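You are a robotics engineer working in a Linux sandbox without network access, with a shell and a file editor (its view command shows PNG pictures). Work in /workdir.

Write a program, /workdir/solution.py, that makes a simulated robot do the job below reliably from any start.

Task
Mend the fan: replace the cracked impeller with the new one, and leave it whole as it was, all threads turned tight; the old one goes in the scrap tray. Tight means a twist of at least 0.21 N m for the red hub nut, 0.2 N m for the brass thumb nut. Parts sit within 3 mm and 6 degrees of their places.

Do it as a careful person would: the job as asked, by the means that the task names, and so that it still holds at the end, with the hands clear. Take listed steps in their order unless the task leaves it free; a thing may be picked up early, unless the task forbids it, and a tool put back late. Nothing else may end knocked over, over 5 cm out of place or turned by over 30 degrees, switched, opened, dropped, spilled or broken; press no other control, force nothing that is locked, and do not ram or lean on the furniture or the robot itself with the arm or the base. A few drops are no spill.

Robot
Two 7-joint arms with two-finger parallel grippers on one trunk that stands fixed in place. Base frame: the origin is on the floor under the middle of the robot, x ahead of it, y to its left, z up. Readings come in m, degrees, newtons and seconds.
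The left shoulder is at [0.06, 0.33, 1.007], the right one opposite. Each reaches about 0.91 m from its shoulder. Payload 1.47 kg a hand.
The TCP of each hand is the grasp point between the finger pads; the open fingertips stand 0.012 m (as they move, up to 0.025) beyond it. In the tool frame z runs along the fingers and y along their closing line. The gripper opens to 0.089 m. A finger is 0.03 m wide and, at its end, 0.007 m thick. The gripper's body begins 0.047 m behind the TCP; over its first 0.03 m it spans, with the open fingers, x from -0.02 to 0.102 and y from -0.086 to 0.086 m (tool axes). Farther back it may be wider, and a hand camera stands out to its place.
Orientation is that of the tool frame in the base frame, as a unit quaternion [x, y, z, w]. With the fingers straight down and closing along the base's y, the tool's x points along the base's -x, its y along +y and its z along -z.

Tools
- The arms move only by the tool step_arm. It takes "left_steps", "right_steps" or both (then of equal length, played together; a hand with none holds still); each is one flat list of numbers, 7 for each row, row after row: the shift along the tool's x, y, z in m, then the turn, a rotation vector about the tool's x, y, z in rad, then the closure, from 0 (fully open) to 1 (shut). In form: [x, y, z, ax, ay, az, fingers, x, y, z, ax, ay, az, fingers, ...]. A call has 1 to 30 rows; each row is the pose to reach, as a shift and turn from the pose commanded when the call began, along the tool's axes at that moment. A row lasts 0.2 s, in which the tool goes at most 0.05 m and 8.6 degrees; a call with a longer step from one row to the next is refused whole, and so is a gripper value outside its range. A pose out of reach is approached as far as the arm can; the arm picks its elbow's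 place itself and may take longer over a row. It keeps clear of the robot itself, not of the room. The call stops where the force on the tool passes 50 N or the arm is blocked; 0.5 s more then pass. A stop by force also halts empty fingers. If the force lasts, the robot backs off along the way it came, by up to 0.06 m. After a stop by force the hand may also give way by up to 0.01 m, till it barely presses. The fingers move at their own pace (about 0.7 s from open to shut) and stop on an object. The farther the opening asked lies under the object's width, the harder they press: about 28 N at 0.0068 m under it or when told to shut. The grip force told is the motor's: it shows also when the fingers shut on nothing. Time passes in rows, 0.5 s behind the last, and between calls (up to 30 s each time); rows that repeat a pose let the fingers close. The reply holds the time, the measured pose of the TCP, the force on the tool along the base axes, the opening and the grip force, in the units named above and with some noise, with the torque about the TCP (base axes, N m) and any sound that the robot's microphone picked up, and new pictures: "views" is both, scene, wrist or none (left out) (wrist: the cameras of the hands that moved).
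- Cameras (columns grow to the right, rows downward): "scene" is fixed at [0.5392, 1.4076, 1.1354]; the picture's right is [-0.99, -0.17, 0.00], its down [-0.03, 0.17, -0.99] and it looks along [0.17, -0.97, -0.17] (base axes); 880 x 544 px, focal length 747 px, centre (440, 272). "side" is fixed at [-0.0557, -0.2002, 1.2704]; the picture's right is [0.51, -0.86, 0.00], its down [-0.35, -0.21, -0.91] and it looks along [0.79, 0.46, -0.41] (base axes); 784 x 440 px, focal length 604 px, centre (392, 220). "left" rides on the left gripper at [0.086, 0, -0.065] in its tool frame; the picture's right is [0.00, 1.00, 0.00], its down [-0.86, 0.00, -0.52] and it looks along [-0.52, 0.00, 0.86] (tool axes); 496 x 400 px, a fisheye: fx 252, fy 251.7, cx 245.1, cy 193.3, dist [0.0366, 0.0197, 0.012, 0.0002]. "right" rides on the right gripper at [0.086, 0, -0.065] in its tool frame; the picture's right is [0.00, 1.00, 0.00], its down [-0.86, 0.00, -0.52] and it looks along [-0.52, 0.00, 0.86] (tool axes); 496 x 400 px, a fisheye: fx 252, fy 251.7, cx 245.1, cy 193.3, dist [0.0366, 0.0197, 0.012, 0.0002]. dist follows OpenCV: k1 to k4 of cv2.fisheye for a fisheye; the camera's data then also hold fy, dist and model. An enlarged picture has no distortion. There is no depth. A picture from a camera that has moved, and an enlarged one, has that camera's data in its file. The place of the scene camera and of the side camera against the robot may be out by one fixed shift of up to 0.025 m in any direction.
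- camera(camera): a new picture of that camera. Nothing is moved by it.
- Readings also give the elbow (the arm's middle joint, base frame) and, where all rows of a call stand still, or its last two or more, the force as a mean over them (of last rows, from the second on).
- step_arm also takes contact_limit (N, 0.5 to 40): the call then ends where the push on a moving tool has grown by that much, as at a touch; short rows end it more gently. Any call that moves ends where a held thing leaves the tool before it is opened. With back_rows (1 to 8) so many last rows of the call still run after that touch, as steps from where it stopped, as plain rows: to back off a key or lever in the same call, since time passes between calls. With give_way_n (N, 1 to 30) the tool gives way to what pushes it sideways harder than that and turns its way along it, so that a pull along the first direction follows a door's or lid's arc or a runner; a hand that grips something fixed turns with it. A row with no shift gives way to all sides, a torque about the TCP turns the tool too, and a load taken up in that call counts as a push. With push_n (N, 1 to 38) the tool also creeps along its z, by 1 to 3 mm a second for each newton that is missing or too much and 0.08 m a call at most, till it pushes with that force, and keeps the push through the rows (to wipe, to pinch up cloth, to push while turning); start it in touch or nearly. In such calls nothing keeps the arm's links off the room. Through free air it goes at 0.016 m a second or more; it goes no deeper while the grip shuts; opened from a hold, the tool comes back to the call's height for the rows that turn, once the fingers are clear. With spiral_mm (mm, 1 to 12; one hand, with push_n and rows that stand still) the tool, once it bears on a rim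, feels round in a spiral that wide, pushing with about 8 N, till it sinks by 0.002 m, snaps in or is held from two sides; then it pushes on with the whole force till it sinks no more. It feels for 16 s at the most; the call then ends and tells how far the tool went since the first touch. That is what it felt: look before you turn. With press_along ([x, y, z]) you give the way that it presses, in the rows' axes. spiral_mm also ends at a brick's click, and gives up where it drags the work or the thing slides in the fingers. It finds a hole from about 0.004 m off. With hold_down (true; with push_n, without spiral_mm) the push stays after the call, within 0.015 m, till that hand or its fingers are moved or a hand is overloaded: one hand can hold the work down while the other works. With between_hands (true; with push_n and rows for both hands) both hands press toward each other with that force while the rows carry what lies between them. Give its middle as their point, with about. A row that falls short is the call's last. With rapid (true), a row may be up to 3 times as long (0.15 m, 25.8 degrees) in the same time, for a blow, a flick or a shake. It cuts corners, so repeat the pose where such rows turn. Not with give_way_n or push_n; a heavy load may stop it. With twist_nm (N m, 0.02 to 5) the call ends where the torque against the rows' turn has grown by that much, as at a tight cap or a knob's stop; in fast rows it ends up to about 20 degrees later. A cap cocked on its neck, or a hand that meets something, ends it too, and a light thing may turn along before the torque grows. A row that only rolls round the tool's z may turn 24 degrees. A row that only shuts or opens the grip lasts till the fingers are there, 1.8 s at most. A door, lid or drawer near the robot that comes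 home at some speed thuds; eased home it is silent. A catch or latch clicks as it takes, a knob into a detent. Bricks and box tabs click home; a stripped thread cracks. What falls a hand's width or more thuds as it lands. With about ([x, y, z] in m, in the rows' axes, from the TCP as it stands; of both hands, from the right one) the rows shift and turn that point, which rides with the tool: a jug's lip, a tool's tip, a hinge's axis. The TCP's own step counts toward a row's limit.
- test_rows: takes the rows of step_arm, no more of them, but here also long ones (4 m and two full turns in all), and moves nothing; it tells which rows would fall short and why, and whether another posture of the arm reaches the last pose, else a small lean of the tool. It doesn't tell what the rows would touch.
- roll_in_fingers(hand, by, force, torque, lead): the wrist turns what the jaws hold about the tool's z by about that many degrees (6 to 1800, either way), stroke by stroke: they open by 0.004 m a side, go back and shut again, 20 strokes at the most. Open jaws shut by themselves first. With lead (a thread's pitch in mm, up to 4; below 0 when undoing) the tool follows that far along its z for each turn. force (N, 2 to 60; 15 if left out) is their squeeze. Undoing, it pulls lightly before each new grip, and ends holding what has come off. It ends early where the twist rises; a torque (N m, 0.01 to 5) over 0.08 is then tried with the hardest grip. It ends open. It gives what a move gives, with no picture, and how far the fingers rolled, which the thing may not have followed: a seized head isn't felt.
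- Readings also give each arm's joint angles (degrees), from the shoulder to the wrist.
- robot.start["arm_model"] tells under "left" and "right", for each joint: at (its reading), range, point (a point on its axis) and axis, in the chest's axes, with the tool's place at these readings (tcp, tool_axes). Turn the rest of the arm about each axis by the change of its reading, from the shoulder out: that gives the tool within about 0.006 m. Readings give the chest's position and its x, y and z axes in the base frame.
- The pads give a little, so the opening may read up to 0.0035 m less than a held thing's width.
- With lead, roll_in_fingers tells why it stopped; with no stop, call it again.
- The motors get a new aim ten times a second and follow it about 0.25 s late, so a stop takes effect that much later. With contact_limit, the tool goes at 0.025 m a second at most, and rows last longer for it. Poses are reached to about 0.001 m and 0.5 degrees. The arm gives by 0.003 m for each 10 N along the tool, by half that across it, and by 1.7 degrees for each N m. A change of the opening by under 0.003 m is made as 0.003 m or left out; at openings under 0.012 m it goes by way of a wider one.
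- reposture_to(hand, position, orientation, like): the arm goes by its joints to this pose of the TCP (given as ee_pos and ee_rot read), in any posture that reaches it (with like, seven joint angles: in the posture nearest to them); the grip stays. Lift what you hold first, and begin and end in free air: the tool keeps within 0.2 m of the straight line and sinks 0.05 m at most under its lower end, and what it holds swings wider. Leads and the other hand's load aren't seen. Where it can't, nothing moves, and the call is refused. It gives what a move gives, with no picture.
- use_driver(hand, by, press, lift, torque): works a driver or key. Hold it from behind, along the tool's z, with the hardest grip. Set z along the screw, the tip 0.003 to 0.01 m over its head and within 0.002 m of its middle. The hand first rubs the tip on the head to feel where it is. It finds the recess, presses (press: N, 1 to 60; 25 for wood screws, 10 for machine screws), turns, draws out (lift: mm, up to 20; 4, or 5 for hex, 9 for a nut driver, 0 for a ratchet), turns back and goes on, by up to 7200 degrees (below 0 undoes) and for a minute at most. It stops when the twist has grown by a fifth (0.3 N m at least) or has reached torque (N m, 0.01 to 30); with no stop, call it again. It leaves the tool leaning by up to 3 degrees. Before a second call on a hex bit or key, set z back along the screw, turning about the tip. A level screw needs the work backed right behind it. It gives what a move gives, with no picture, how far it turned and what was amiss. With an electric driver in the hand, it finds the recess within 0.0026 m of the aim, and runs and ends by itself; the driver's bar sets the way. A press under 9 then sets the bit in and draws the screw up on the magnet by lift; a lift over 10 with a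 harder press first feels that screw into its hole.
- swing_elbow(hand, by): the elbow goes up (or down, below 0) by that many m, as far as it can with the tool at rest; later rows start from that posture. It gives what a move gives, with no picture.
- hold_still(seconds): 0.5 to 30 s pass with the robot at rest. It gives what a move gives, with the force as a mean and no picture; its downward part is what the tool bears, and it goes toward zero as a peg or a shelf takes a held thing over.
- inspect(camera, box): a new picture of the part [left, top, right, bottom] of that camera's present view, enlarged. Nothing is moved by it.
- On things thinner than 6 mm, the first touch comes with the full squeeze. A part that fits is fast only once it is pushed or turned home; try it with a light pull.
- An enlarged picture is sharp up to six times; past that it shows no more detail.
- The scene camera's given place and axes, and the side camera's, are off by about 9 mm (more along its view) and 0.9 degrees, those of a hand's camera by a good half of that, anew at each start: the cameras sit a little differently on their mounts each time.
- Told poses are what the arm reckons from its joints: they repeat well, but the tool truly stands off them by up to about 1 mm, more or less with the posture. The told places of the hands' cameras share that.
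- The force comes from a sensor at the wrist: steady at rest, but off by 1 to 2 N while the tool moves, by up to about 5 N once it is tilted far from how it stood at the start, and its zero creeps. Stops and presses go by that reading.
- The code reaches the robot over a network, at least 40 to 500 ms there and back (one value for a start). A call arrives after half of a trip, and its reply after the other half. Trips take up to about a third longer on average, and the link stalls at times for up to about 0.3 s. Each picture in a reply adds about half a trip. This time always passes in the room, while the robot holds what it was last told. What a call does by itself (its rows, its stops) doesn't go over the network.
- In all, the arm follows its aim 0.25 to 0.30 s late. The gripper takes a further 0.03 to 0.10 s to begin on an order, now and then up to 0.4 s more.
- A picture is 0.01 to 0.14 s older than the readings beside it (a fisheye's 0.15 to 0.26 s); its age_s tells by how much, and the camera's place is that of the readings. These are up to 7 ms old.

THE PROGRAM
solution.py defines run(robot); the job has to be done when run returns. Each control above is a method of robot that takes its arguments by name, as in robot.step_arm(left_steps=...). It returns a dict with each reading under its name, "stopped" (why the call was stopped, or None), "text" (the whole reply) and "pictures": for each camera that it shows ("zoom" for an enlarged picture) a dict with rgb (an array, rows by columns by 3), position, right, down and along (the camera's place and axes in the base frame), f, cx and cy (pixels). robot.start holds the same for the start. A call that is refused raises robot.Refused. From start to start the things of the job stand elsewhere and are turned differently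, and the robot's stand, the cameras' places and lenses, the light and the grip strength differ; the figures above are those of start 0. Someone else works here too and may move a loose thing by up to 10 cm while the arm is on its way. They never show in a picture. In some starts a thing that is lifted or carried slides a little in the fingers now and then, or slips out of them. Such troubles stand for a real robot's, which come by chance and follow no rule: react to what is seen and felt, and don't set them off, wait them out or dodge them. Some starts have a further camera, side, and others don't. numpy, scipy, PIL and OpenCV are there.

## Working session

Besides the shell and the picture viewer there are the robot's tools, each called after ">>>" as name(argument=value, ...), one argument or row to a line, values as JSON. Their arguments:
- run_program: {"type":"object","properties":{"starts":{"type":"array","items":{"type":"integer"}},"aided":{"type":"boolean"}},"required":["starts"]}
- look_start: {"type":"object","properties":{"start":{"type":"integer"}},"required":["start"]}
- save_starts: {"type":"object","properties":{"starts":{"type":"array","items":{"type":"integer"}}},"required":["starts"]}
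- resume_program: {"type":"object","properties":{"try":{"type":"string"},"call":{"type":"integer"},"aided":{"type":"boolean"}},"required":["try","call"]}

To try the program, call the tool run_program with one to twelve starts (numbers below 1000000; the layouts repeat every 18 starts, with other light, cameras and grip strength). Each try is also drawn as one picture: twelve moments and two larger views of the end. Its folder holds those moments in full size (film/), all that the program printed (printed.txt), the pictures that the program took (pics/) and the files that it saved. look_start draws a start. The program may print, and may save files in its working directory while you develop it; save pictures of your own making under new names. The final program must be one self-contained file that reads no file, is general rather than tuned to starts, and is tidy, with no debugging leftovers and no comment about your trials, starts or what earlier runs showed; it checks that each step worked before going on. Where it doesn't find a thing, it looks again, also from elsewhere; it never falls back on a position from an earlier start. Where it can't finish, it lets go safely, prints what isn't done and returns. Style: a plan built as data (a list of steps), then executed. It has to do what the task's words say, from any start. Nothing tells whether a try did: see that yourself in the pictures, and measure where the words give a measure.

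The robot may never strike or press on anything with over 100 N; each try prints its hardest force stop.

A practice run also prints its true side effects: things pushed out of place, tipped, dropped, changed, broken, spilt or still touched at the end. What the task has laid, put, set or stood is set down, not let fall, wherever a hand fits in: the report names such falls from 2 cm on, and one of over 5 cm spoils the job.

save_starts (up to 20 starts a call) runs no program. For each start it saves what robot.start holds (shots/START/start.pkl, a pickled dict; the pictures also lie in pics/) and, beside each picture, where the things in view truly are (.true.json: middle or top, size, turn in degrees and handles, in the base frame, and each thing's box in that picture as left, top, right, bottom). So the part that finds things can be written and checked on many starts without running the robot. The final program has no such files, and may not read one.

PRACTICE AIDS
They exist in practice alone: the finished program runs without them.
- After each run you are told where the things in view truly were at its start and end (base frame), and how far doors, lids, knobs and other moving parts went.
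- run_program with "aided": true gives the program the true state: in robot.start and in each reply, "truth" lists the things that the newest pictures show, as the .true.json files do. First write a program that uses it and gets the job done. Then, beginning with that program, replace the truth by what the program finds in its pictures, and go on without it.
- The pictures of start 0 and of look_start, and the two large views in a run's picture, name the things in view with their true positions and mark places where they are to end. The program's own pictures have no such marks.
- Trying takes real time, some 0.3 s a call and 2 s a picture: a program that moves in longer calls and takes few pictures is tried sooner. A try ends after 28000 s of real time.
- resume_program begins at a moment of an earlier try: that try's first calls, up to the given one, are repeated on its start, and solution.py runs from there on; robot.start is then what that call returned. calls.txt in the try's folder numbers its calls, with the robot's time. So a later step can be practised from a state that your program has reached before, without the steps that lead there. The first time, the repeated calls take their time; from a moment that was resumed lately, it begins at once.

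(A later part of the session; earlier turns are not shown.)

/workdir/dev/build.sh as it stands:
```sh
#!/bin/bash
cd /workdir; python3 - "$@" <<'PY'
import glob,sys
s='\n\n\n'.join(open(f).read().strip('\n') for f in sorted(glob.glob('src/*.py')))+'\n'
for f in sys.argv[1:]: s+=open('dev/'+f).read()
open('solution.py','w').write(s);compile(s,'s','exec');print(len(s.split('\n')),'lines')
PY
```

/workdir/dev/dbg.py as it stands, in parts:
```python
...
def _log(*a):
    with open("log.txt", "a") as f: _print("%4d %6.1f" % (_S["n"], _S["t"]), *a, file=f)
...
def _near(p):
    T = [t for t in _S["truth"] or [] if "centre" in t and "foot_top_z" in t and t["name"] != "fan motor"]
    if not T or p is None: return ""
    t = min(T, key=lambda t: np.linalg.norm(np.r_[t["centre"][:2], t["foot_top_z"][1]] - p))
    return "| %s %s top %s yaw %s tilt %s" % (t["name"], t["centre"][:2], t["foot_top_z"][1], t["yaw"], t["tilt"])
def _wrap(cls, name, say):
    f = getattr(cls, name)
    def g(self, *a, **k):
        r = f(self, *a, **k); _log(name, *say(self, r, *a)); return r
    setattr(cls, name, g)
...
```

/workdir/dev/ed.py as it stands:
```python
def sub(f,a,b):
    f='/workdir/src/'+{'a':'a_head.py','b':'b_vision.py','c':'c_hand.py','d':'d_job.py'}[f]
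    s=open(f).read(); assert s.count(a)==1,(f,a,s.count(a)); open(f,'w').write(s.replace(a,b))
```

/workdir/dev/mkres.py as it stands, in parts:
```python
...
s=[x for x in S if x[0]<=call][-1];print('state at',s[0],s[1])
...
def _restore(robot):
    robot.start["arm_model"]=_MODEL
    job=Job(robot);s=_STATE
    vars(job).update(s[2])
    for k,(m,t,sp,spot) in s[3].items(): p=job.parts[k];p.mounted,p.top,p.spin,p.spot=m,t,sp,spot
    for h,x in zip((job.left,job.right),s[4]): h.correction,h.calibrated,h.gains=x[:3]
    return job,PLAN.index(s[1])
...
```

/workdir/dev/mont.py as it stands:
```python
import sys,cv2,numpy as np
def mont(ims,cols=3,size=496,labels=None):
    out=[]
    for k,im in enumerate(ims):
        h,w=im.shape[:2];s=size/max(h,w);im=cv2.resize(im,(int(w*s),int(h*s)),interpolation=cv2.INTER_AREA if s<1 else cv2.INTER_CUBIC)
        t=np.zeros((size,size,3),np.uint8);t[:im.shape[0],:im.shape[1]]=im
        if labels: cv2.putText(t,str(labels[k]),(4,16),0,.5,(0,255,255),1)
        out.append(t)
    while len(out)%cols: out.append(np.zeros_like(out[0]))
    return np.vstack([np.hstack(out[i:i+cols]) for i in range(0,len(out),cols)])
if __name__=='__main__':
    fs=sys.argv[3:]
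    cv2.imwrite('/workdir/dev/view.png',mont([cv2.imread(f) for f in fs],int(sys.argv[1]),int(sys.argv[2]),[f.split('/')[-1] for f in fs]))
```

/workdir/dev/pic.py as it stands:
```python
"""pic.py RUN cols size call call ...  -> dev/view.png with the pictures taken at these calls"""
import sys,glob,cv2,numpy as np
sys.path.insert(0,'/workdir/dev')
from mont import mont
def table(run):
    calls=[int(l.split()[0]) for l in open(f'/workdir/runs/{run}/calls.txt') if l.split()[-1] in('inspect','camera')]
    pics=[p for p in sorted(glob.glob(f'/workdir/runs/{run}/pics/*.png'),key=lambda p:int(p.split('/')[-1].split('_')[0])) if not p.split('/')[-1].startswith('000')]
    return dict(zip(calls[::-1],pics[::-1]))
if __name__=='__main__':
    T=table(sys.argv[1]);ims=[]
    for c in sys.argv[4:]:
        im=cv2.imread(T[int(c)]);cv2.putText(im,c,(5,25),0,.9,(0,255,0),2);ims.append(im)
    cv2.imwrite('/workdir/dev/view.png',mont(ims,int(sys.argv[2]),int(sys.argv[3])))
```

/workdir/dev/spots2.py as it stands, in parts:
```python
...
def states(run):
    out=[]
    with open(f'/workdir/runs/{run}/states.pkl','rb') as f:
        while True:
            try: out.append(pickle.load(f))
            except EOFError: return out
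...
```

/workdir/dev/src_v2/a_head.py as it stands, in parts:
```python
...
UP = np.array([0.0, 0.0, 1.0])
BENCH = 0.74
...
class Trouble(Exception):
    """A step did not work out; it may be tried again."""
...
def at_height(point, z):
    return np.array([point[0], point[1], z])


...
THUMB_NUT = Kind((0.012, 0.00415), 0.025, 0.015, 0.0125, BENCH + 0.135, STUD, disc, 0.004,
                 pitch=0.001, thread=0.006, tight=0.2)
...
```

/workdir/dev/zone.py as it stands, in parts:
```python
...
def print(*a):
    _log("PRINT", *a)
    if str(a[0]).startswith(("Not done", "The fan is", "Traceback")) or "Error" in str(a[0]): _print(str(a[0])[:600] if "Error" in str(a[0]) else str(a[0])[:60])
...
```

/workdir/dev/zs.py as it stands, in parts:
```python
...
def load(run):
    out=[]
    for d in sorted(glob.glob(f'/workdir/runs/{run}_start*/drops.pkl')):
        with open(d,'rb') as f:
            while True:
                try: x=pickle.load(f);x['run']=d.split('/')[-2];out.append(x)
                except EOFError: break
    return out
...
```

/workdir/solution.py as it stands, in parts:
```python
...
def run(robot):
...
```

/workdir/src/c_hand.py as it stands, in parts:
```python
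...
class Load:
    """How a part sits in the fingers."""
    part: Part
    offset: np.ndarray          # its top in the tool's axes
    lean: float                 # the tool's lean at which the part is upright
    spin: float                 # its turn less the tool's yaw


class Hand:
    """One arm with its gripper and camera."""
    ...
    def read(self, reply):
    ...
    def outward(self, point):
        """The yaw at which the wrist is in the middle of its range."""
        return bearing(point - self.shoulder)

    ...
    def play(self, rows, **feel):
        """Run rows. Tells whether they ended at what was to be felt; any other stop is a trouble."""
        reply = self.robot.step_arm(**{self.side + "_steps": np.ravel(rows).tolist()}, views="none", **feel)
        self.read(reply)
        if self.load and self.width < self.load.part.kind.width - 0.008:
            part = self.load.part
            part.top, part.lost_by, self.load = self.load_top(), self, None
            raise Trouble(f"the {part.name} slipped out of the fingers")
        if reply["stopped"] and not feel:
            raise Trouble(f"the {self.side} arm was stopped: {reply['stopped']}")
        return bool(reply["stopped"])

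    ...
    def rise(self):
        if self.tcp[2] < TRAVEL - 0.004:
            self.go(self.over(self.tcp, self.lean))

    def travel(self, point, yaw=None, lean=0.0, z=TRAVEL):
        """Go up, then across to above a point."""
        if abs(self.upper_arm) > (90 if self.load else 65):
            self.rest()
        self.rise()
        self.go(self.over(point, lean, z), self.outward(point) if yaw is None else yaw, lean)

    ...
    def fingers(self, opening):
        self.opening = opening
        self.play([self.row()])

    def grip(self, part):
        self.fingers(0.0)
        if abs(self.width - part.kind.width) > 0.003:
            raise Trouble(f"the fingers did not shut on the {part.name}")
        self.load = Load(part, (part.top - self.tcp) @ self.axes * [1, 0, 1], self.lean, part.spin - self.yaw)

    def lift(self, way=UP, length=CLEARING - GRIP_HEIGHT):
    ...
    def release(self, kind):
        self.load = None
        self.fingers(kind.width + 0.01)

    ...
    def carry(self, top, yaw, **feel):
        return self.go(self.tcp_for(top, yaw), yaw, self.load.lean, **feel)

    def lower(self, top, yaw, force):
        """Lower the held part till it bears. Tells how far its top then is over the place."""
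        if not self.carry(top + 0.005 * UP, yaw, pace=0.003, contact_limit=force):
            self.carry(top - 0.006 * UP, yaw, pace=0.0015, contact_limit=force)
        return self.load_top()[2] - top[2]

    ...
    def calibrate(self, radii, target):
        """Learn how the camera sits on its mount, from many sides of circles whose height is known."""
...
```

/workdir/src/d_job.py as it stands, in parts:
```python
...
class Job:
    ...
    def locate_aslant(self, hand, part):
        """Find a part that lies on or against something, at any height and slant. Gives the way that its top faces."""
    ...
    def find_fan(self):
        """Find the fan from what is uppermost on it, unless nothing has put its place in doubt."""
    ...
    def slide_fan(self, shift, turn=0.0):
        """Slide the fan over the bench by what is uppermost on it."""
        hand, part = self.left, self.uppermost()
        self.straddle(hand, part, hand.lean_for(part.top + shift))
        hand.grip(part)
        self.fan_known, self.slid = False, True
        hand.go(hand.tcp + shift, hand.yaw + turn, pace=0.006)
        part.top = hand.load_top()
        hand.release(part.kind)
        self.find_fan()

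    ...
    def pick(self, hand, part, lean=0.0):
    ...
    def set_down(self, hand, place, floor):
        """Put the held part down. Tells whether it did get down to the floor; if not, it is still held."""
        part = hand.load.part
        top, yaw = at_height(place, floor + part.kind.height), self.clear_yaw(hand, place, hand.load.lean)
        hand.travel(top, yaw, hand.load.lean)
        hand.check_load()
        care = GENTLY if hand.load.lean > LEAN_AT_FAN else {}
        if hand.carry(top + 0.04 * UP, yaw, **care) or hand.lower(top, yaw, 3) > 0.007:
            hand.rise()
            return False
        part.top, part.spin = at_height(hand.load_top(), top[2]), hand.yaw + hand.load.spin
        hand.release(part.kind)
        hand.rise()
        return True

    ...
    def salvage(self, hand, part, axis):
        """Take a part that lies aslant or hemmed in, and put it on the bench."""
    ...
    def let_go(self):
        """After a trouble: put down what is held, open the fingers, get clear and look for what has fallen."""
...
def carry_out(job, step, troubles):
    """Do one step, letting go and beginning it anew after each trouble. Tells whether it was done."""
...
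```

```bash
cd /workdir; md5sum solution.py; python3 - <<'E'
import sys;sys.path.insert(0,'dev')
from pic import table
T=table('051_start1063');k=sorted(T)
z=[c for c in k if 'zoom' in T[c]]
# first aslant look: camera call directly followed by inspect
pairs=[c for c in z if c-1 in T and 'left' in T[c-1] and c>110]
print(pairs[:16],pairs[-4:])
import subprocess
subprocess.run(['python3','dev/pic.py','051_start1063','4','300',*map(str,pairs[:4]+pairs[-4:])])
E
```

```text
bad59a305f5d1fe51e7ad0377e1983b5  solution.py
[182, 185, 188, 191, 259, 262, 265, 268, 373, 376, 379, 382, 449, 452, 455, 458] [1235, 1238, 1241, 1244]
```

View /workdir/dev/view.png

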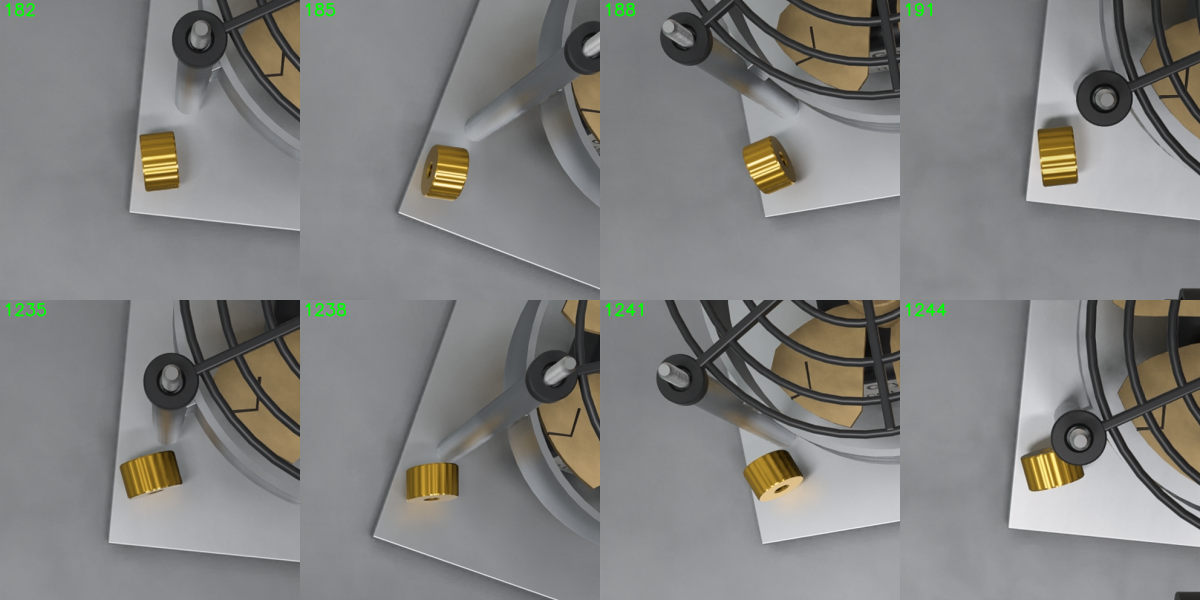

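```bash
cd /workdir; md5sum solution.py; cat dev/stage2.py; echo -----; cat dev/mkres.py; sed -n 136,200p runs/051_start1063/calls.txt | awk '{d=$2-p; p=$2; printf "%s:%.1f%s ", $1,d,(substr($4,1,1)=="s"?"":substr($4,1,1))} END{print ""}'; ls runs/*/states.pkl | grep -E "start(1|19|1009)/"
```

```text
bad59a305f5d1fe51e7ad0377e1983b5  solution.py

_wrap(Job, "locate_aslant", lambda s, r, h, p: (p.name, p.top, "tilt %.0f" % np.degrees(np.arccos(r[2])), "axis", r, _near(p.top)))
_wrap(Job, "way_in", lambda s, r, h, p, a: (r[0], "turn %.0f lean %.0f slant %.0f" % (r[1] - h.outward(p.top), r[2], r[3])))
_wrap(Job, "let_go", lambda s, r: ("RESULT ok",))
ATTEMPTS = 4
-----
"""mkres.py RUN CALL [extra.py]: solution.py that restores the job's state of a logged try at the step that holds CALL"""
import sys,pickle,base64,zlib,subprocess
run,call=sys.argv[1],int(sys.argv[2])
S=[]
with open(f'/workdir/runs/{run}/states.pkl','rb') as f:
    while True:
        try: S.append(pickle.load(f))
        except EOFError: break
s=[x for x in S if x[0]<=call][-1];print('state at',s[0],s[1])
st=pickle.load(open(f'/workdir/shots/{int(run.split("start")[1])%18}/start.pkl','rb'))
blob=base64.b64encode(zlib.compress(pickle.dumps((s,st['arm_model'])))).decode()
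code=f'''
import base64 as _b64, zlib as _zl
_STATE,_MODEL=_pk.loads(_zl.decompress(_b64.b64decode("{blob}")))
def _restore(robot):
    robot.start["arm_model"]=_MODEL
    job=Job(robot);s=_STATE
    vars(job).update(s[2])
    for k,(m,t,sp,spot) in s[3].items(): p=job.parts[k];p.mounted,p.top,p.spin,p.spot=m,t,sp,spot
    for h,x in zip((job.left,job.right),s[4]): h.correction,h.calibrated,h.gains=x[:3]
    return job,PLAN.index(s[1])
def _finish(job,robot,first,last=None):
    for step in PLAN[first:last]:
        if not carry_out(job,step,(Trouble,robot.Refused)): print("Not done",step);return
    print("done")
def _main(robot):
    job,k=_restore(robot);_finish(job,robot,k)
'''
if len(sys.argv)>3: code+=open(sys.argv[3]).read()
code+='''
def run(robot):
    try: _main(_Spy(robot))
    except Exception: print(_tb.format_exc()[-900:])
'''
open('/workdir/dev/_res.py','w').write(code)
subprocess.run(['/workdir/dev/build.sh','dbg.py','_res.py'])
136:309.0i 137:0.5i 138:1.4 139:0.3i 140:0.5i 141:2.8 142:0.2i 143:1.9 144:0.3i 145:3.5 146:0.3c 147:2.6 148:0.2i 149:0.5i 150:2.0 151:0.3i 152:0.5i 153:2.6 154:0.4c 155:2.5 156:0.2i 157:0.6i 158:2.1 159:0.3i 160:2.8 161:0.3c 162:2.2 163:0.3i 164:0.4i 165:1.4 166:0.3i 167:0.5i 168:2.7 169:0.2i 170:1.9 171:0.2i 172:2.9 173:0.2c 174:1.8 175:0.3c 176:2.1 177:0.3c 178:2.2 179:0.4c 180:15.4 181:0.3c 182:0.4i 183:1.8 184:0.3c 185:0.3i 186:2.2 187:0.4c 188:0.4i 189:2.2 190:0.3c 191:0.4i 192:16.9 193:6.2 194:4.4 195:5.1 196:1.6 197:1.2 198:3.4 199:1.1 200:1.4 
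runs/016_start1/states.pkl
runs/026_start19/states.pkl
runs/034_start1/states.pkl
runs/037_start1/states.pkl
```

```bash
cd /workdir/dev; cat > x8.py <<'E'
_wrap(Job, "locate_aslant", lambda s, r, h, p: (p.name, p.top, "axis", r, _near(p.top)))
_wrap(Job, "way_in", lambda s, r, h, p, a, *b: (r[0], "turn %.0f lean %.0f slant %.0f" % (r[1] - h.outward(p.top), r[2], r[3])))
_sa = search_aslant
def search_aslant(*a):
    r = _sa(*a); _log("search_aslant %.2f" % r[0], r[1], r[2][:, 2]); return r
def _main(robot):
    job, k = _restore(robot)
    job.left.calibrated = False; job.left.correction = np.zeros(6)
    job.left.fingers(0.04)
    first, second = job.nuts[:2]
    first.mounted = second.mounted = False
    first.top = np.array([0.606, -0.011, 0.755])
    job.left.calibrate(THUMB_NUT.rings, first.top)
    job.fan_known = False; job.guard.top = np.array([0.63, 0.183, 0.876]); job.find_fan()
    second.top, second.lost_by = np.array([0.6, 0.27, 0.755]), job.left
    for _ in range(_ROUNDS):
        try: job.let_go(); print("fetched", second.top); break
        except Trouble as e: print(e)
_ROUNDS = 2
E
python3 - <<'E'
import sys;sys.path.insert(0,'.')
import pickle
with open('/workdir/runs/037_start1/states.pkl','rb') as f:
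    while True:
        try: s=pickle.load(f)
        except EOFError: break
        if s[1]==('set_aside','second thumb nut'): print(s[0],s[2]['fan'],s[2]['spin'],s[3]['first thumb nut'],s[3]['second thumb nut']);open('/tmp/k','w').write(str(s[0]))
E
python3 mkres.py 037_start1 $(cat /tmp/k) x8.py
```

```text
cat: /tmp/k: No such file or directory
Traceback (most recent call last):
  File "/workdir/dev/mkres.py", line 3, in <module>
    run,call=sys.argv[1],int(sys.argv[2])
                         ~~~^^^^^^^^^^^^^
ValueError: invalid literal for int() with base 10: 'x8.py'
```

>>> resume_program(
  try="051_start1063",
  call=172,
  aided=true,
)

```text
start 1063: the program ran to its end; ended at 588 s after 159 calls; force stops 0; side effects: none; picture: runs/052_start1063/film.png
truly, at the start (base frame, m): fan motor middle [0.689, 0.176, 0.806], turned -103.0 degrees; new impeller middle [0.546, -0.194, 0.754], turned -110.0 degrees; fan guard middle [0.697, 0.174, 0.866], turned -103.0 degrees; red hub nut middle [0.689, 0.176, 0.835], turned -103.0 degrees; brass thumb nut middle [0.771, 0.158, 0.867], turned -103.0 degrees; brass thumb nut middle [0.664, 0.256, 0.867], turned -103.0 degrees; brass thumb nut middle [0.632, 0.115, 0.867], turned -103.0 degrees; cracked impeller middle [0.689, 0.177, 0.814], turned -103.0 degrees; scrap top [0.736, -0.145, 0.744], turned -90.0 degrees; scrap tray middle [0.736, -0.145, 0.755], turned -90.0 degrees
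truly, at the end (base frame, m): fan motor middle [0.63, 0.183, 0.806], turned -101.0 degrees; new impeller middle [0.546, -0.194, 0.754], turned -110.0 degrees; fan guard middle [0.639, 0.181, 0.866], turned -101.0 degrees; red hub nut middle [0.63, 0.183, 0.835], turned -101.0 degrees; brass thumb nut middle [0.605, -0.01, 0.747], turned 138.0 degrees; brass thumb nut middle [0.575, 0.278, 0.759], turned 1.0 degrees; brass thumb nut middle [0.575, 0.119, 0.867], turned -101.0 degrees; cracked impeller middle [0.63, 0.183, 0.814], turned -101.0 degrees; scrap top [0.736, -0.145, 0.744], turned -90.0 degrees; yellow lead middle [0.582, -0.54, 0.743]; yellow plug middle [0.71, -0.51, 0.748], turned -90.0 degrees; yellow plug middle [0.71, -0.57, 0.748], turned -90.0 degrees
tune camera: the left camera lost sight of its target
tune camera: the left camera lost sight of its target
tune camera: the left camera lost sight of its target
tune camera: the left camera lost sight of its target
tune camera: the left camera lost sight of its target
tune camera: the left camera lost sight of its target
Not done: tune camera; look closer; draw fan near; make room; unscrew first thumb nut; set aside first thumb nut; unscrew second thumb nut; set aside second thumb nut; unscrew third thumb nut; set aside third thumb nut; set aside guard; unscrew hub nut; set aside hub nut; scrap cracked impeller; put on new impeller; put on hub nut; tighten hub nut; put on guard; put on first thumb nut; tighten first thumb nut; put on second thumb nut; tighten second thumb nut; put on third thumb nut; tighten third thumb nut; push fan back; look over; withdraw
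```

```bash
cd /workdir; cp dev/solution_v5.py solution.py; R=$(ls runs | tail -1); echo $R; grep -E "aslant|way_in|TROUBLE|settle_fan" -A0 runs/$R/log.txt | sed -E 's/ +/ /g' | cut -c1-200; grep -B3 "TROUBLE the fingers" runs/$R/log.txt | sed -E 's/ +/ /g' | cut -c1-170
```

```text
052_start1063grep: runs/052_start1063/log.txt: No such file or directory
grep: runs/052_start1063/log.txt: No such file or directory
```

```bash
cd /workdir/dev; python3 - <<'E'
import pickle
for run in ('034_start1','037_start1','026_start19'):
  with open(f'/workdir/runs/{run}/states.pkl','rb') as f:
    while True:
        try: s=pickle.load(f)
        except EOFError: break
        if s[1]==('set_aside','second thumb nut'): print(run,s[0],s[2]['fan'],s[2]['spin'],s[3]['first thumb nut'],s[3]['second thumb nut']);open('/tmp/k','w').write(run+' '+str(s[0]))
E
cat /tmp/k; echo; python3 mkres.py $(cat /tmp/k) x8.py; grep -c "_ROUNDS" ../solution.py
```

```text
026_start19 125 [0.63568669 0.18337643 0.74      ] -11.038699389152676 (False, array([5.65195143e-01, 8.38725651e-05, 7.55000000e-01]), np.float64(163.16260739291835), array([0.565, 0.   , 0.74 ])) (False, array([0.60810116, 0.26270322, 0.881     ]), 0.0, array([0.54 , 0.355, 0.74 ]))
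026_start19 125
1493 lines
state at 125 ('set_aside', 'second thumb nut')
2
```

>>> resume_program(
  try="051_start1063",
  call=172,
  aided=true,
)

```text
start 1063: the program ran to its end; ended at 651 s after 168 calls; force stops 0; side effects: none; picture: runs/053_start1063/film.png
truly, at the start (base frame, m): fan motor middle [0.689, 0.176, 0.806], turned -103.0 degrees; new impeller middle [0.546, -0.194, 0.754], turned -110.0 degrees; fan guard middle [0.697, 0.174, 0.866], turned -103.0 degrees; red hub nut middle [0.689, 0.176, 0.835], turned -103.0 degrees; brass thumb nut middle [0.771, 0.158, 0.867], turned -103.0 degrees; brass thumb nut middle [0.664, 0.256, 0.867], turned -103.0 degrees; brass thumb nut middle [0.632, 0.115, 0.867], turned -103.0 degrees; cracked impeller middle [0.689, 0.177, 0.814], turned -103.0 degrees; scrap top [0.736, -0.145, 0.744], turned -90.0 degrees; scrap tray middle [0.736, -0.145, 0.755], turned -90.0 degrees
truly, at the end (base frame, m): fan motor middle [0.63, 0.183, 0.806], turned -101.0 degrees; new impeller middle [0.546, -0.194, 0.754], turned -110.0 degrees; fan guard middle [0.639, 0.181, 0.866], turned -101.0 degrees; red hub nut middle [0.63, 0.183, 0.835], turned -101.0 degrees; brass thumb nut middle [0.605, -0.01, 0.747], turned 138.0 degrees; brass thumb nut middle [0.577, 0.272, 0.759], turned -38.0 degrees; brass thumb nut middle [0.575, 0.119, 0.867], turned -101.0 degrees; cracked impeller middle [0.63, 0.183, 0.814], turned -101.0 degrees; scrap top [0.736, -0.145, 0.744], turned -90.0 degrees; yellow lead middle [0.582, -0.54, 0.743]; leaflet middle [0.951, 0.215, 0.873], turned -87.0 degrees; yellow plug middle [0.71, -0.51, 0.748], turned -90.0 degrees; yellow plug middle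 [0.71, -0.57, 0.748], turned -90.0 degrees
the fingers did not shut on the second thumb nut
the fingers did not shut on the second thumb nut
```

```bash
cd /workdir; cp dev/solution_v5.py solution.py; R=$(ls runs | tail -1); echo $R; grep -E "aslant|way_in|TROUBLE|settle_fan" runs/$R/log.txt | sed -E 's/ +/ /g' | cut -c1-200; grep -B2 "TROUBLE the fingers" runs/$R/log.txt | sed -E 's/ +/ /g' | cut -c1-150
```

```text
053_start1063
 26 386.8 settle_fan [0.6298 0.1829 0.74 ] -10.888616864127762
 71 432.0 TROUBLE the second thumb nut is not to be found
 79 441.9 search_aslant 0.68 [0.576 0.2778 0.764 ] [ 0. -0.7071 0.7071]
 91 473.9 search_aslant 0.34 [0.5728 0.2737 0.7691] [-0.2462 -0.08 0.9659]
 91 473.9 locate_aslant second thumb nut [0.5728 0.2737 0.7691] axis [-0.2462 -0.08 0.9659] | brass thumb nut [0.575, 0.278] top 0.776 yaw 1.0 tilt 90
 91 473.9 way_in [0.5619 0.2737 0.7837] turn 10 lean 60 slant 45
 96 510.5 TROUBLE the fingers did not shut on the second thumb nut
 141 567.2 TROUBLE the second thumb nut is not to be found
 149 578.6 search_aslant 0.69 [0.5771 0.2762 0.7568] [-0.4156 0.5721 0.7071]
 161 609.0 search_aslant 0.34 [0.5734 0.2706 0.7693] [-0.2462 -0.08 0.9659]
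 161 609.0 locate_aslant second thumb nut [0.5734 0.2706 0.7693] axis [-0.2462 -0.08 0.9659] | brass thumb nut [0.575, 0.275] top 0.776 yaw 4.0 tilt 90
 161 609.0 way_in [0.5651 0.2797 0.7839] turn -30 lean 60 slant 50
 166 645.8 TROUBLE the fingers did not shut on the second thumb nut
 95 509.0 l 22 [0.5616 0.2737 0.784 ] yaw 3.8 lean 59.6 J 131.8 47.3 w 0.034 F [0.7, -0.5, 0.5] Tz 0.06 {'contact_limit': 4} 
 96 510.5 l 1 [0.5615 0.2739 0.7843] yaw 3.9 lean 60.1 J 132.0 47.6 w 0.0148 F [0.2, 0.1, 1.3] Tz 0.05 
 96 510.5 TROUBLE the fingers did not shut on the second thumb nut
--
 165 644.6 l 21 [0.5645 0.2799 0.7836] yaw -36.6 lean 60.0 J -101.8 -124.8 w 0.0337 F [0.7, -0.3, 1.4] Tz -0.06 {'contact_limit': 4} 
 166 645.8 l 1 [0.5653 0.2807 0.7841] yaw -36.6 lean 60.0 J -101.8 -124.8 w 0.0152 F [0.8, -0.3, 1.4] Tz -0.04 
 166 645.8 TROUBLE the fingers did not shut on the second thumb nut
```

```bash
cd /workdir/dev && python3 - <<'E'
from ed import sub
sub('c', '''    spin: float                 # its turn less the tool's yaw
''', '''    spin: float                 # its turn less the tool's yaw
    width: float                # the least that it may measure between the fingers
    doubt: float                # how much higher than thought it may come to bear
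''')
sub('c', "self.width < self.load.part.kind.width - 0.008", "self.width < self.load.width - 0.008")
sub('c', '''    def grip(self, part):
        self.fingers(0.0)
        if abs(self.width - part.kind.width) > 0.003:
            raise Trouble(f"the fingers did not shut on the {part.name}")
        self.load = Load(part, (part.top - self.tcp) @ self.axes * [1, 0, 1], self.lean, part.spin - self.yaw)
''', '''    def grip(self, part, anyhow=False):
        """Shut the fingers on a part; anyhow, if it may be standing on its rim and be caught by its faces."""
        width, doubt = (part.kind.height, 0.02) if anyhow else (part.kind.width, 0.007)
        self.fingers(0.0)
        if not width - 0.003 <= self.width <= part.kind.width + 0.003:
            raise Trouble(f"the fingers did not shut on the {part.name}")
        offset = (part.top - self.tcp) @ self.axes * [1, 0, 1]
        self.load = Load(part, offset, self.lean, part.spin - self.yaw, width, doubt)
''')
sub('d', "hand.lower(top, yaw, 3) > 0.007:", "hand.lower(top, yaw, 3) > hand.load.doubt:")
sub('d', '''            hand.grip(part)
            hand.load.lean = slant
''', '''            hand.grip(part, anyhow=part.kind.thread > 0)
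            hand.load.lean = slant
''')
s=open('x8.py').read()
s=s[:s.index('    for _ in range(_ROUNDS)')]+'''    T = (Trouble, robot.Refused, ValueError); hand = job.left
    try: job.let_go()
    except Trouble as e: print(e)
    print("natural", carry_out(job, ("set_aside", "second thumb nut"), T), second.top)
    for turn in (0, 35, -50):
        _log("STAGE", turn)
        job.pick(hand, second, 55)
        top = at_height(second.spot, BENCH + 0.02); yaw = hand.outward(top) + turn
        hand.load.lean = -20
        hand.travel(top, yaw, -20); hand.carry(top + 0.04 * UP, yaw); hand.lower(top, yaw, 3)
        hand.release(THUMB_NUT); hand.rise(); second.top = top
        try: job.salvage(hand, second, job.locate_aslant(hand, second))
        except Trouble as e: print(e); job.let_go()
        print("staged", turn, carry_out(job, ("set_aside", "second thumb nut"), T), second.top)
_wrap(Hand, "grip", lambda s, r, *a: ("width", s.width))
_wrap(Job, "tip_over", lambda s, r, *a: (r,))
'''
open('x9.py','w').write(s)
E
python3 mkres.py $(cat /tmp/k) x9.py
```

```text
1510 lines
state at 125 ('set_aside', 'second thumb nut')
```

>>> resume_program(
  try="051_start1063",
  call=172,
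  aided=true,
)

```text
start 1063: the program ran to its end; ended at 1079 s after 372 calls; force stops 0; side effects: none; picture: runs/054_start1063/film.png
truly, at the start (base frame, m): fan motor middle [0.689, 0.176, 0.806], turned -103.0 degrees; new impeller middle [0.546, -0.194, 0.754], turned -110.0 degrees; fan guard middle [0.697, 0.174, 0.866], turned -103.0 degrees; red hub nut middle [0.689, 0.176, 0.835], turned -103.0 degrees; brass thumb nut middle [0.771, 0.158, 0.867], turned -103.0 degrees; brass thumb nut middle [0.664, 0.256, 0.867], turned -103.0 degrees; brass thumb nut middle [0.632, 0.115, 0.867], turned -103.0 degrees; cracked impeller middle [0.689, 0.177, 0.814], turned -103.0 degrees; scrap top [0.736, -0.145, 0.744], turned -90.0 degrees; scrap tray middle [0.736, -0.145, 0.755], turned -90.0 degrees
truly, at the end (base frame, m): fan motor middle [0.63, 0.183, 0.806], turned -101.0 degrees; new impeller middle [0.546, -0.194, 0.754], turned -110.0 degrees; fan guard middle [0.639, 0.181, 0.866], turned -101.0 degrees; red hub nut middle [0.63, 0.183, 0.835], turned -101.0 degrees; brass thumb nut middle [0.605, -0.01, 0.747], turned 138.0 degrees; brass thumb nut middle [0.537, 0.356, 0.752], turned -149.0 degrees; brass thumb nut middle [0.575, 0.119, 0.867], turned -101.0 degrees; cracked impeller middle [0.63, 0.183, 0.814], turned -101.0 degrees; scrap top [0.736, -0.145, 0.744], turned -90.0 degrees; yellow lead middle [0.582, -0.54, 0.743]; yellow plug middle [0.71, -0.51, 0.748], turned -90.0 degrees; yellow plug middle [0.71, -0.57, 0.748], turned -90.0 degrees
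natural True [0.5403 0.3549 0.755 ]
staged 0 True [0.5405 0.3549 0.755 ]
set aside second thumb nut: the left arm does not reach [0.48 0.49 1.12]
set aside second thumb nut: the left arm does not reach [0.48 0.49 1.12]
set aside second thumb nut: the left arm does not reach [0.48 0.49 1.12]
set aside second thumb nut: the left arm does not reach [0.48 0.49 1.12]
set aside second thumb nut: the left arm does not reach [0.48 0.49 1.12]
set aside second thumb nut: the left arm does not reach [0.48 0.49 1.12]
staged 35 False [0.5395 0.3544 0.755 ]
an)
    ~~~~~~~~~~~~~^^^^^^^^^^^^^^^^^^
  File "solution.py", line 1047, in straddle
    self.locate(hand, part)
    ~~~~~~~~~~~^^^^^^^^^^^^
  File "solution.py", line 834, in locate
    if self.visit(hand, part, guess, 0.02, 0.008) or self.tip_over(hand, part, guess):
       ~~~~~~~~~~^^^^^^^^^^^^^^^^^^^^^^^^^^^^^^^^
  File "solution.py", line 803, in visit
    hand.travel(guess - back * heading(hand.outward(guess)), lean=lean, z=z)
    ~~~~~~~~~~~^^^^^^^^^^^^^^^^^^^^^^^^^^^^^^^^^^^^^^^^^^^^^^^^^^^^^^^^^^^^^
  File "solution.py", line 568, in travel
    self.rest()
    ~~~~~~~~~^^
  File "solution.py", line 576, in rest
    self.go(place, self.outward(place), 0.0)
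    ~~~~~~~^^^^^^^^^^^^^^^^^^^^^^^^^^^^^^^^^
  File "solution.py", line 559, in go
    raise Trouble(f"the {self.side} arm does not reach {np.round(point, 3)}")
<run_path>.Trouble: the left arm does not reach [0.48 0.49 1.12]
```

```bash
cd /workdir; cp dev/solution_v5.py solution.py; R=$(ls runs | tail -1); echo $R; grep -E "locate_aslant|way_in|TROUBLE|STAGE| grip |tip_over True| lower |check_load" runs/$R/log.txt | sed -E 's/ +/ /g; s/second thumb nut//; s/brass thumb nut//; s/check_load (True|False).*\|/check \1/' | cut -c1-150
```

```text
054_start1063
 76 437.9 TROUBLE the  is not to be found
 96 478.9 locate_aslant  [0.5743 0.2772 0.757 ] axis [-0.2462 -0.08 0.9659] |  [0.575, 0.278] top 0.776 yaw 1.0 tilt 90
 96 478.9 way_in [0.5633 0.2783 0.7716] turn 5 lean 60 slant 46
 101 517.3 grip width 0.0152
 107 529.4 check False  [0.547, 0.36] top 0.941 yaw 30.0 tilt 90
 110 542.9 lower -0.0035
 135 591.0 tip_over True
 141 606.1 grip width 0.0248
 146 616.6 check True  [0.54, 0.355] top 0.927 yaw 65.0 tilt 0
 149 624.6 lower 0.0001
 151 627.8 STAGE 0
 159 646.5 grip width 0.0244
 167 666.7 lower -0.0044
 189 709.8 locate_aslant  [0.5407 0.3398 0.7631] axis [ 0. -0.2588 0.9659] |  [0.537, 0.341] top 0.767 yaw 93.0 tilt 90
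 189 709.8 way_in [0.5408 0.3366 0.7764] turn 90 lean 20 slant 5
 194 745.4 grip width 0.0152
 200 757.0 check True  [0.54, 0.352] top 0.93 yaw 90.0 tilt 91
 202 763.6 lower 0.0060
 223 800.8 tip_over True
 229 817.9 grip width 0.0248
 234 826.6 check True  [0.54, 0.355] top 0.927 yaw 95.0 tilt 180
 237 834.5 lower 0.0003
 239 837.8 STAGE 35
 247 856.4 grip width 0.0244
 255 876.4 lower -0.0037
 277 919.1 locate_aslant  [0.5357 0.3487 0.7562] axis [ 0.5255 -0.4731 0.7071] |  [0.532, 0.358] top 0.77 yaw 129.0 tilt 90
 277 919.1 way_in [0.5376 0.3467 0.7752] turn -45 lean 10 slant 55
 282 954.7 grip width 0.0152
 288 970.7 check True  [0.546, 0.358] top 0.929 yaw 26.0 tilt 89
 291 978.3 lower 0.0062
 303 994.0 TROUBLE the left arm does not reach [0.48 0.49 1.12]
 315 1009.9 TROUBLE the left arm does not reach [0.48 0.49 1.12]
 326 1023.4 TROUBLE the left arm does not reach [0.48 0.49 1.12]
 337 1036.9 TROUBLE the left arm does not reach [0.48 0.49 1.12]
 349 1051.2 TROUBLE the left arm does not reach [0.48 0.49 1.12]
 360 1064.9 TROUBLE the left arm does not reach [0.48 0.49 1.12]
 363 1068.4 STAGE -50
 372 1079.2 TROUBLE the left arm does not reach [0.48 0.49 1.12]
```

```bash
cd /workdir; md5sum solution.py dev/solution_v5.py; wc -l solution.py; ls dev | head -80; ls src dev/src 2>/dev/null
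```

```text
bad59a305f5d1fe51e7ad0377e1983b5  solution.py
bad59a305f5d1fe51e7ad0377e1983b5  dev/solution_v5.py
1390 solution.py
_res.py
base.py
build.sh
cal1.py
cal5.npy
dbg.py
drops.py
e1.py
e2.py
e3.py
e4.py
e5.py
e6.py
e7.py
ed.py
edge.py
edit1.py
edit10.py
edit11.py
edit2.py
edit3.py
edit4.py
edit5.py
edit6.py
edit7.py
edit8.py
edit9.py
ev1.py
ev2.py
g1.py
g2.py
lg.sh
lib.py
m_left_0.png
m_left_1.png
m_right_0.png
m_right_1.png
m_scene_0.png
m_scene_1.png
m_side_0.png
m_side_1.png
mkres.py
mont.py
montage.py
old_vision.py
pic.py
rad.py
room.py
room2.py
room3.py
room4.py
s1.py
show.py
sl1.py
smoke.py
solution_v1.py
solution_v2.py
solution_v3.py
solution_v4.py
solution_v5.py
spots.py
spots2.py
src_v1
src_v2
st.py
stage.py
stage2.py
stub.py
sv.py
sv2.py
top.py
top0.png
top1.png
v1.png
v2.png
view.png
vis.py
wi.py
x1.py
x2.py
src:
a_head.py
b_vision.py
c_hand.py
d_job.py
```

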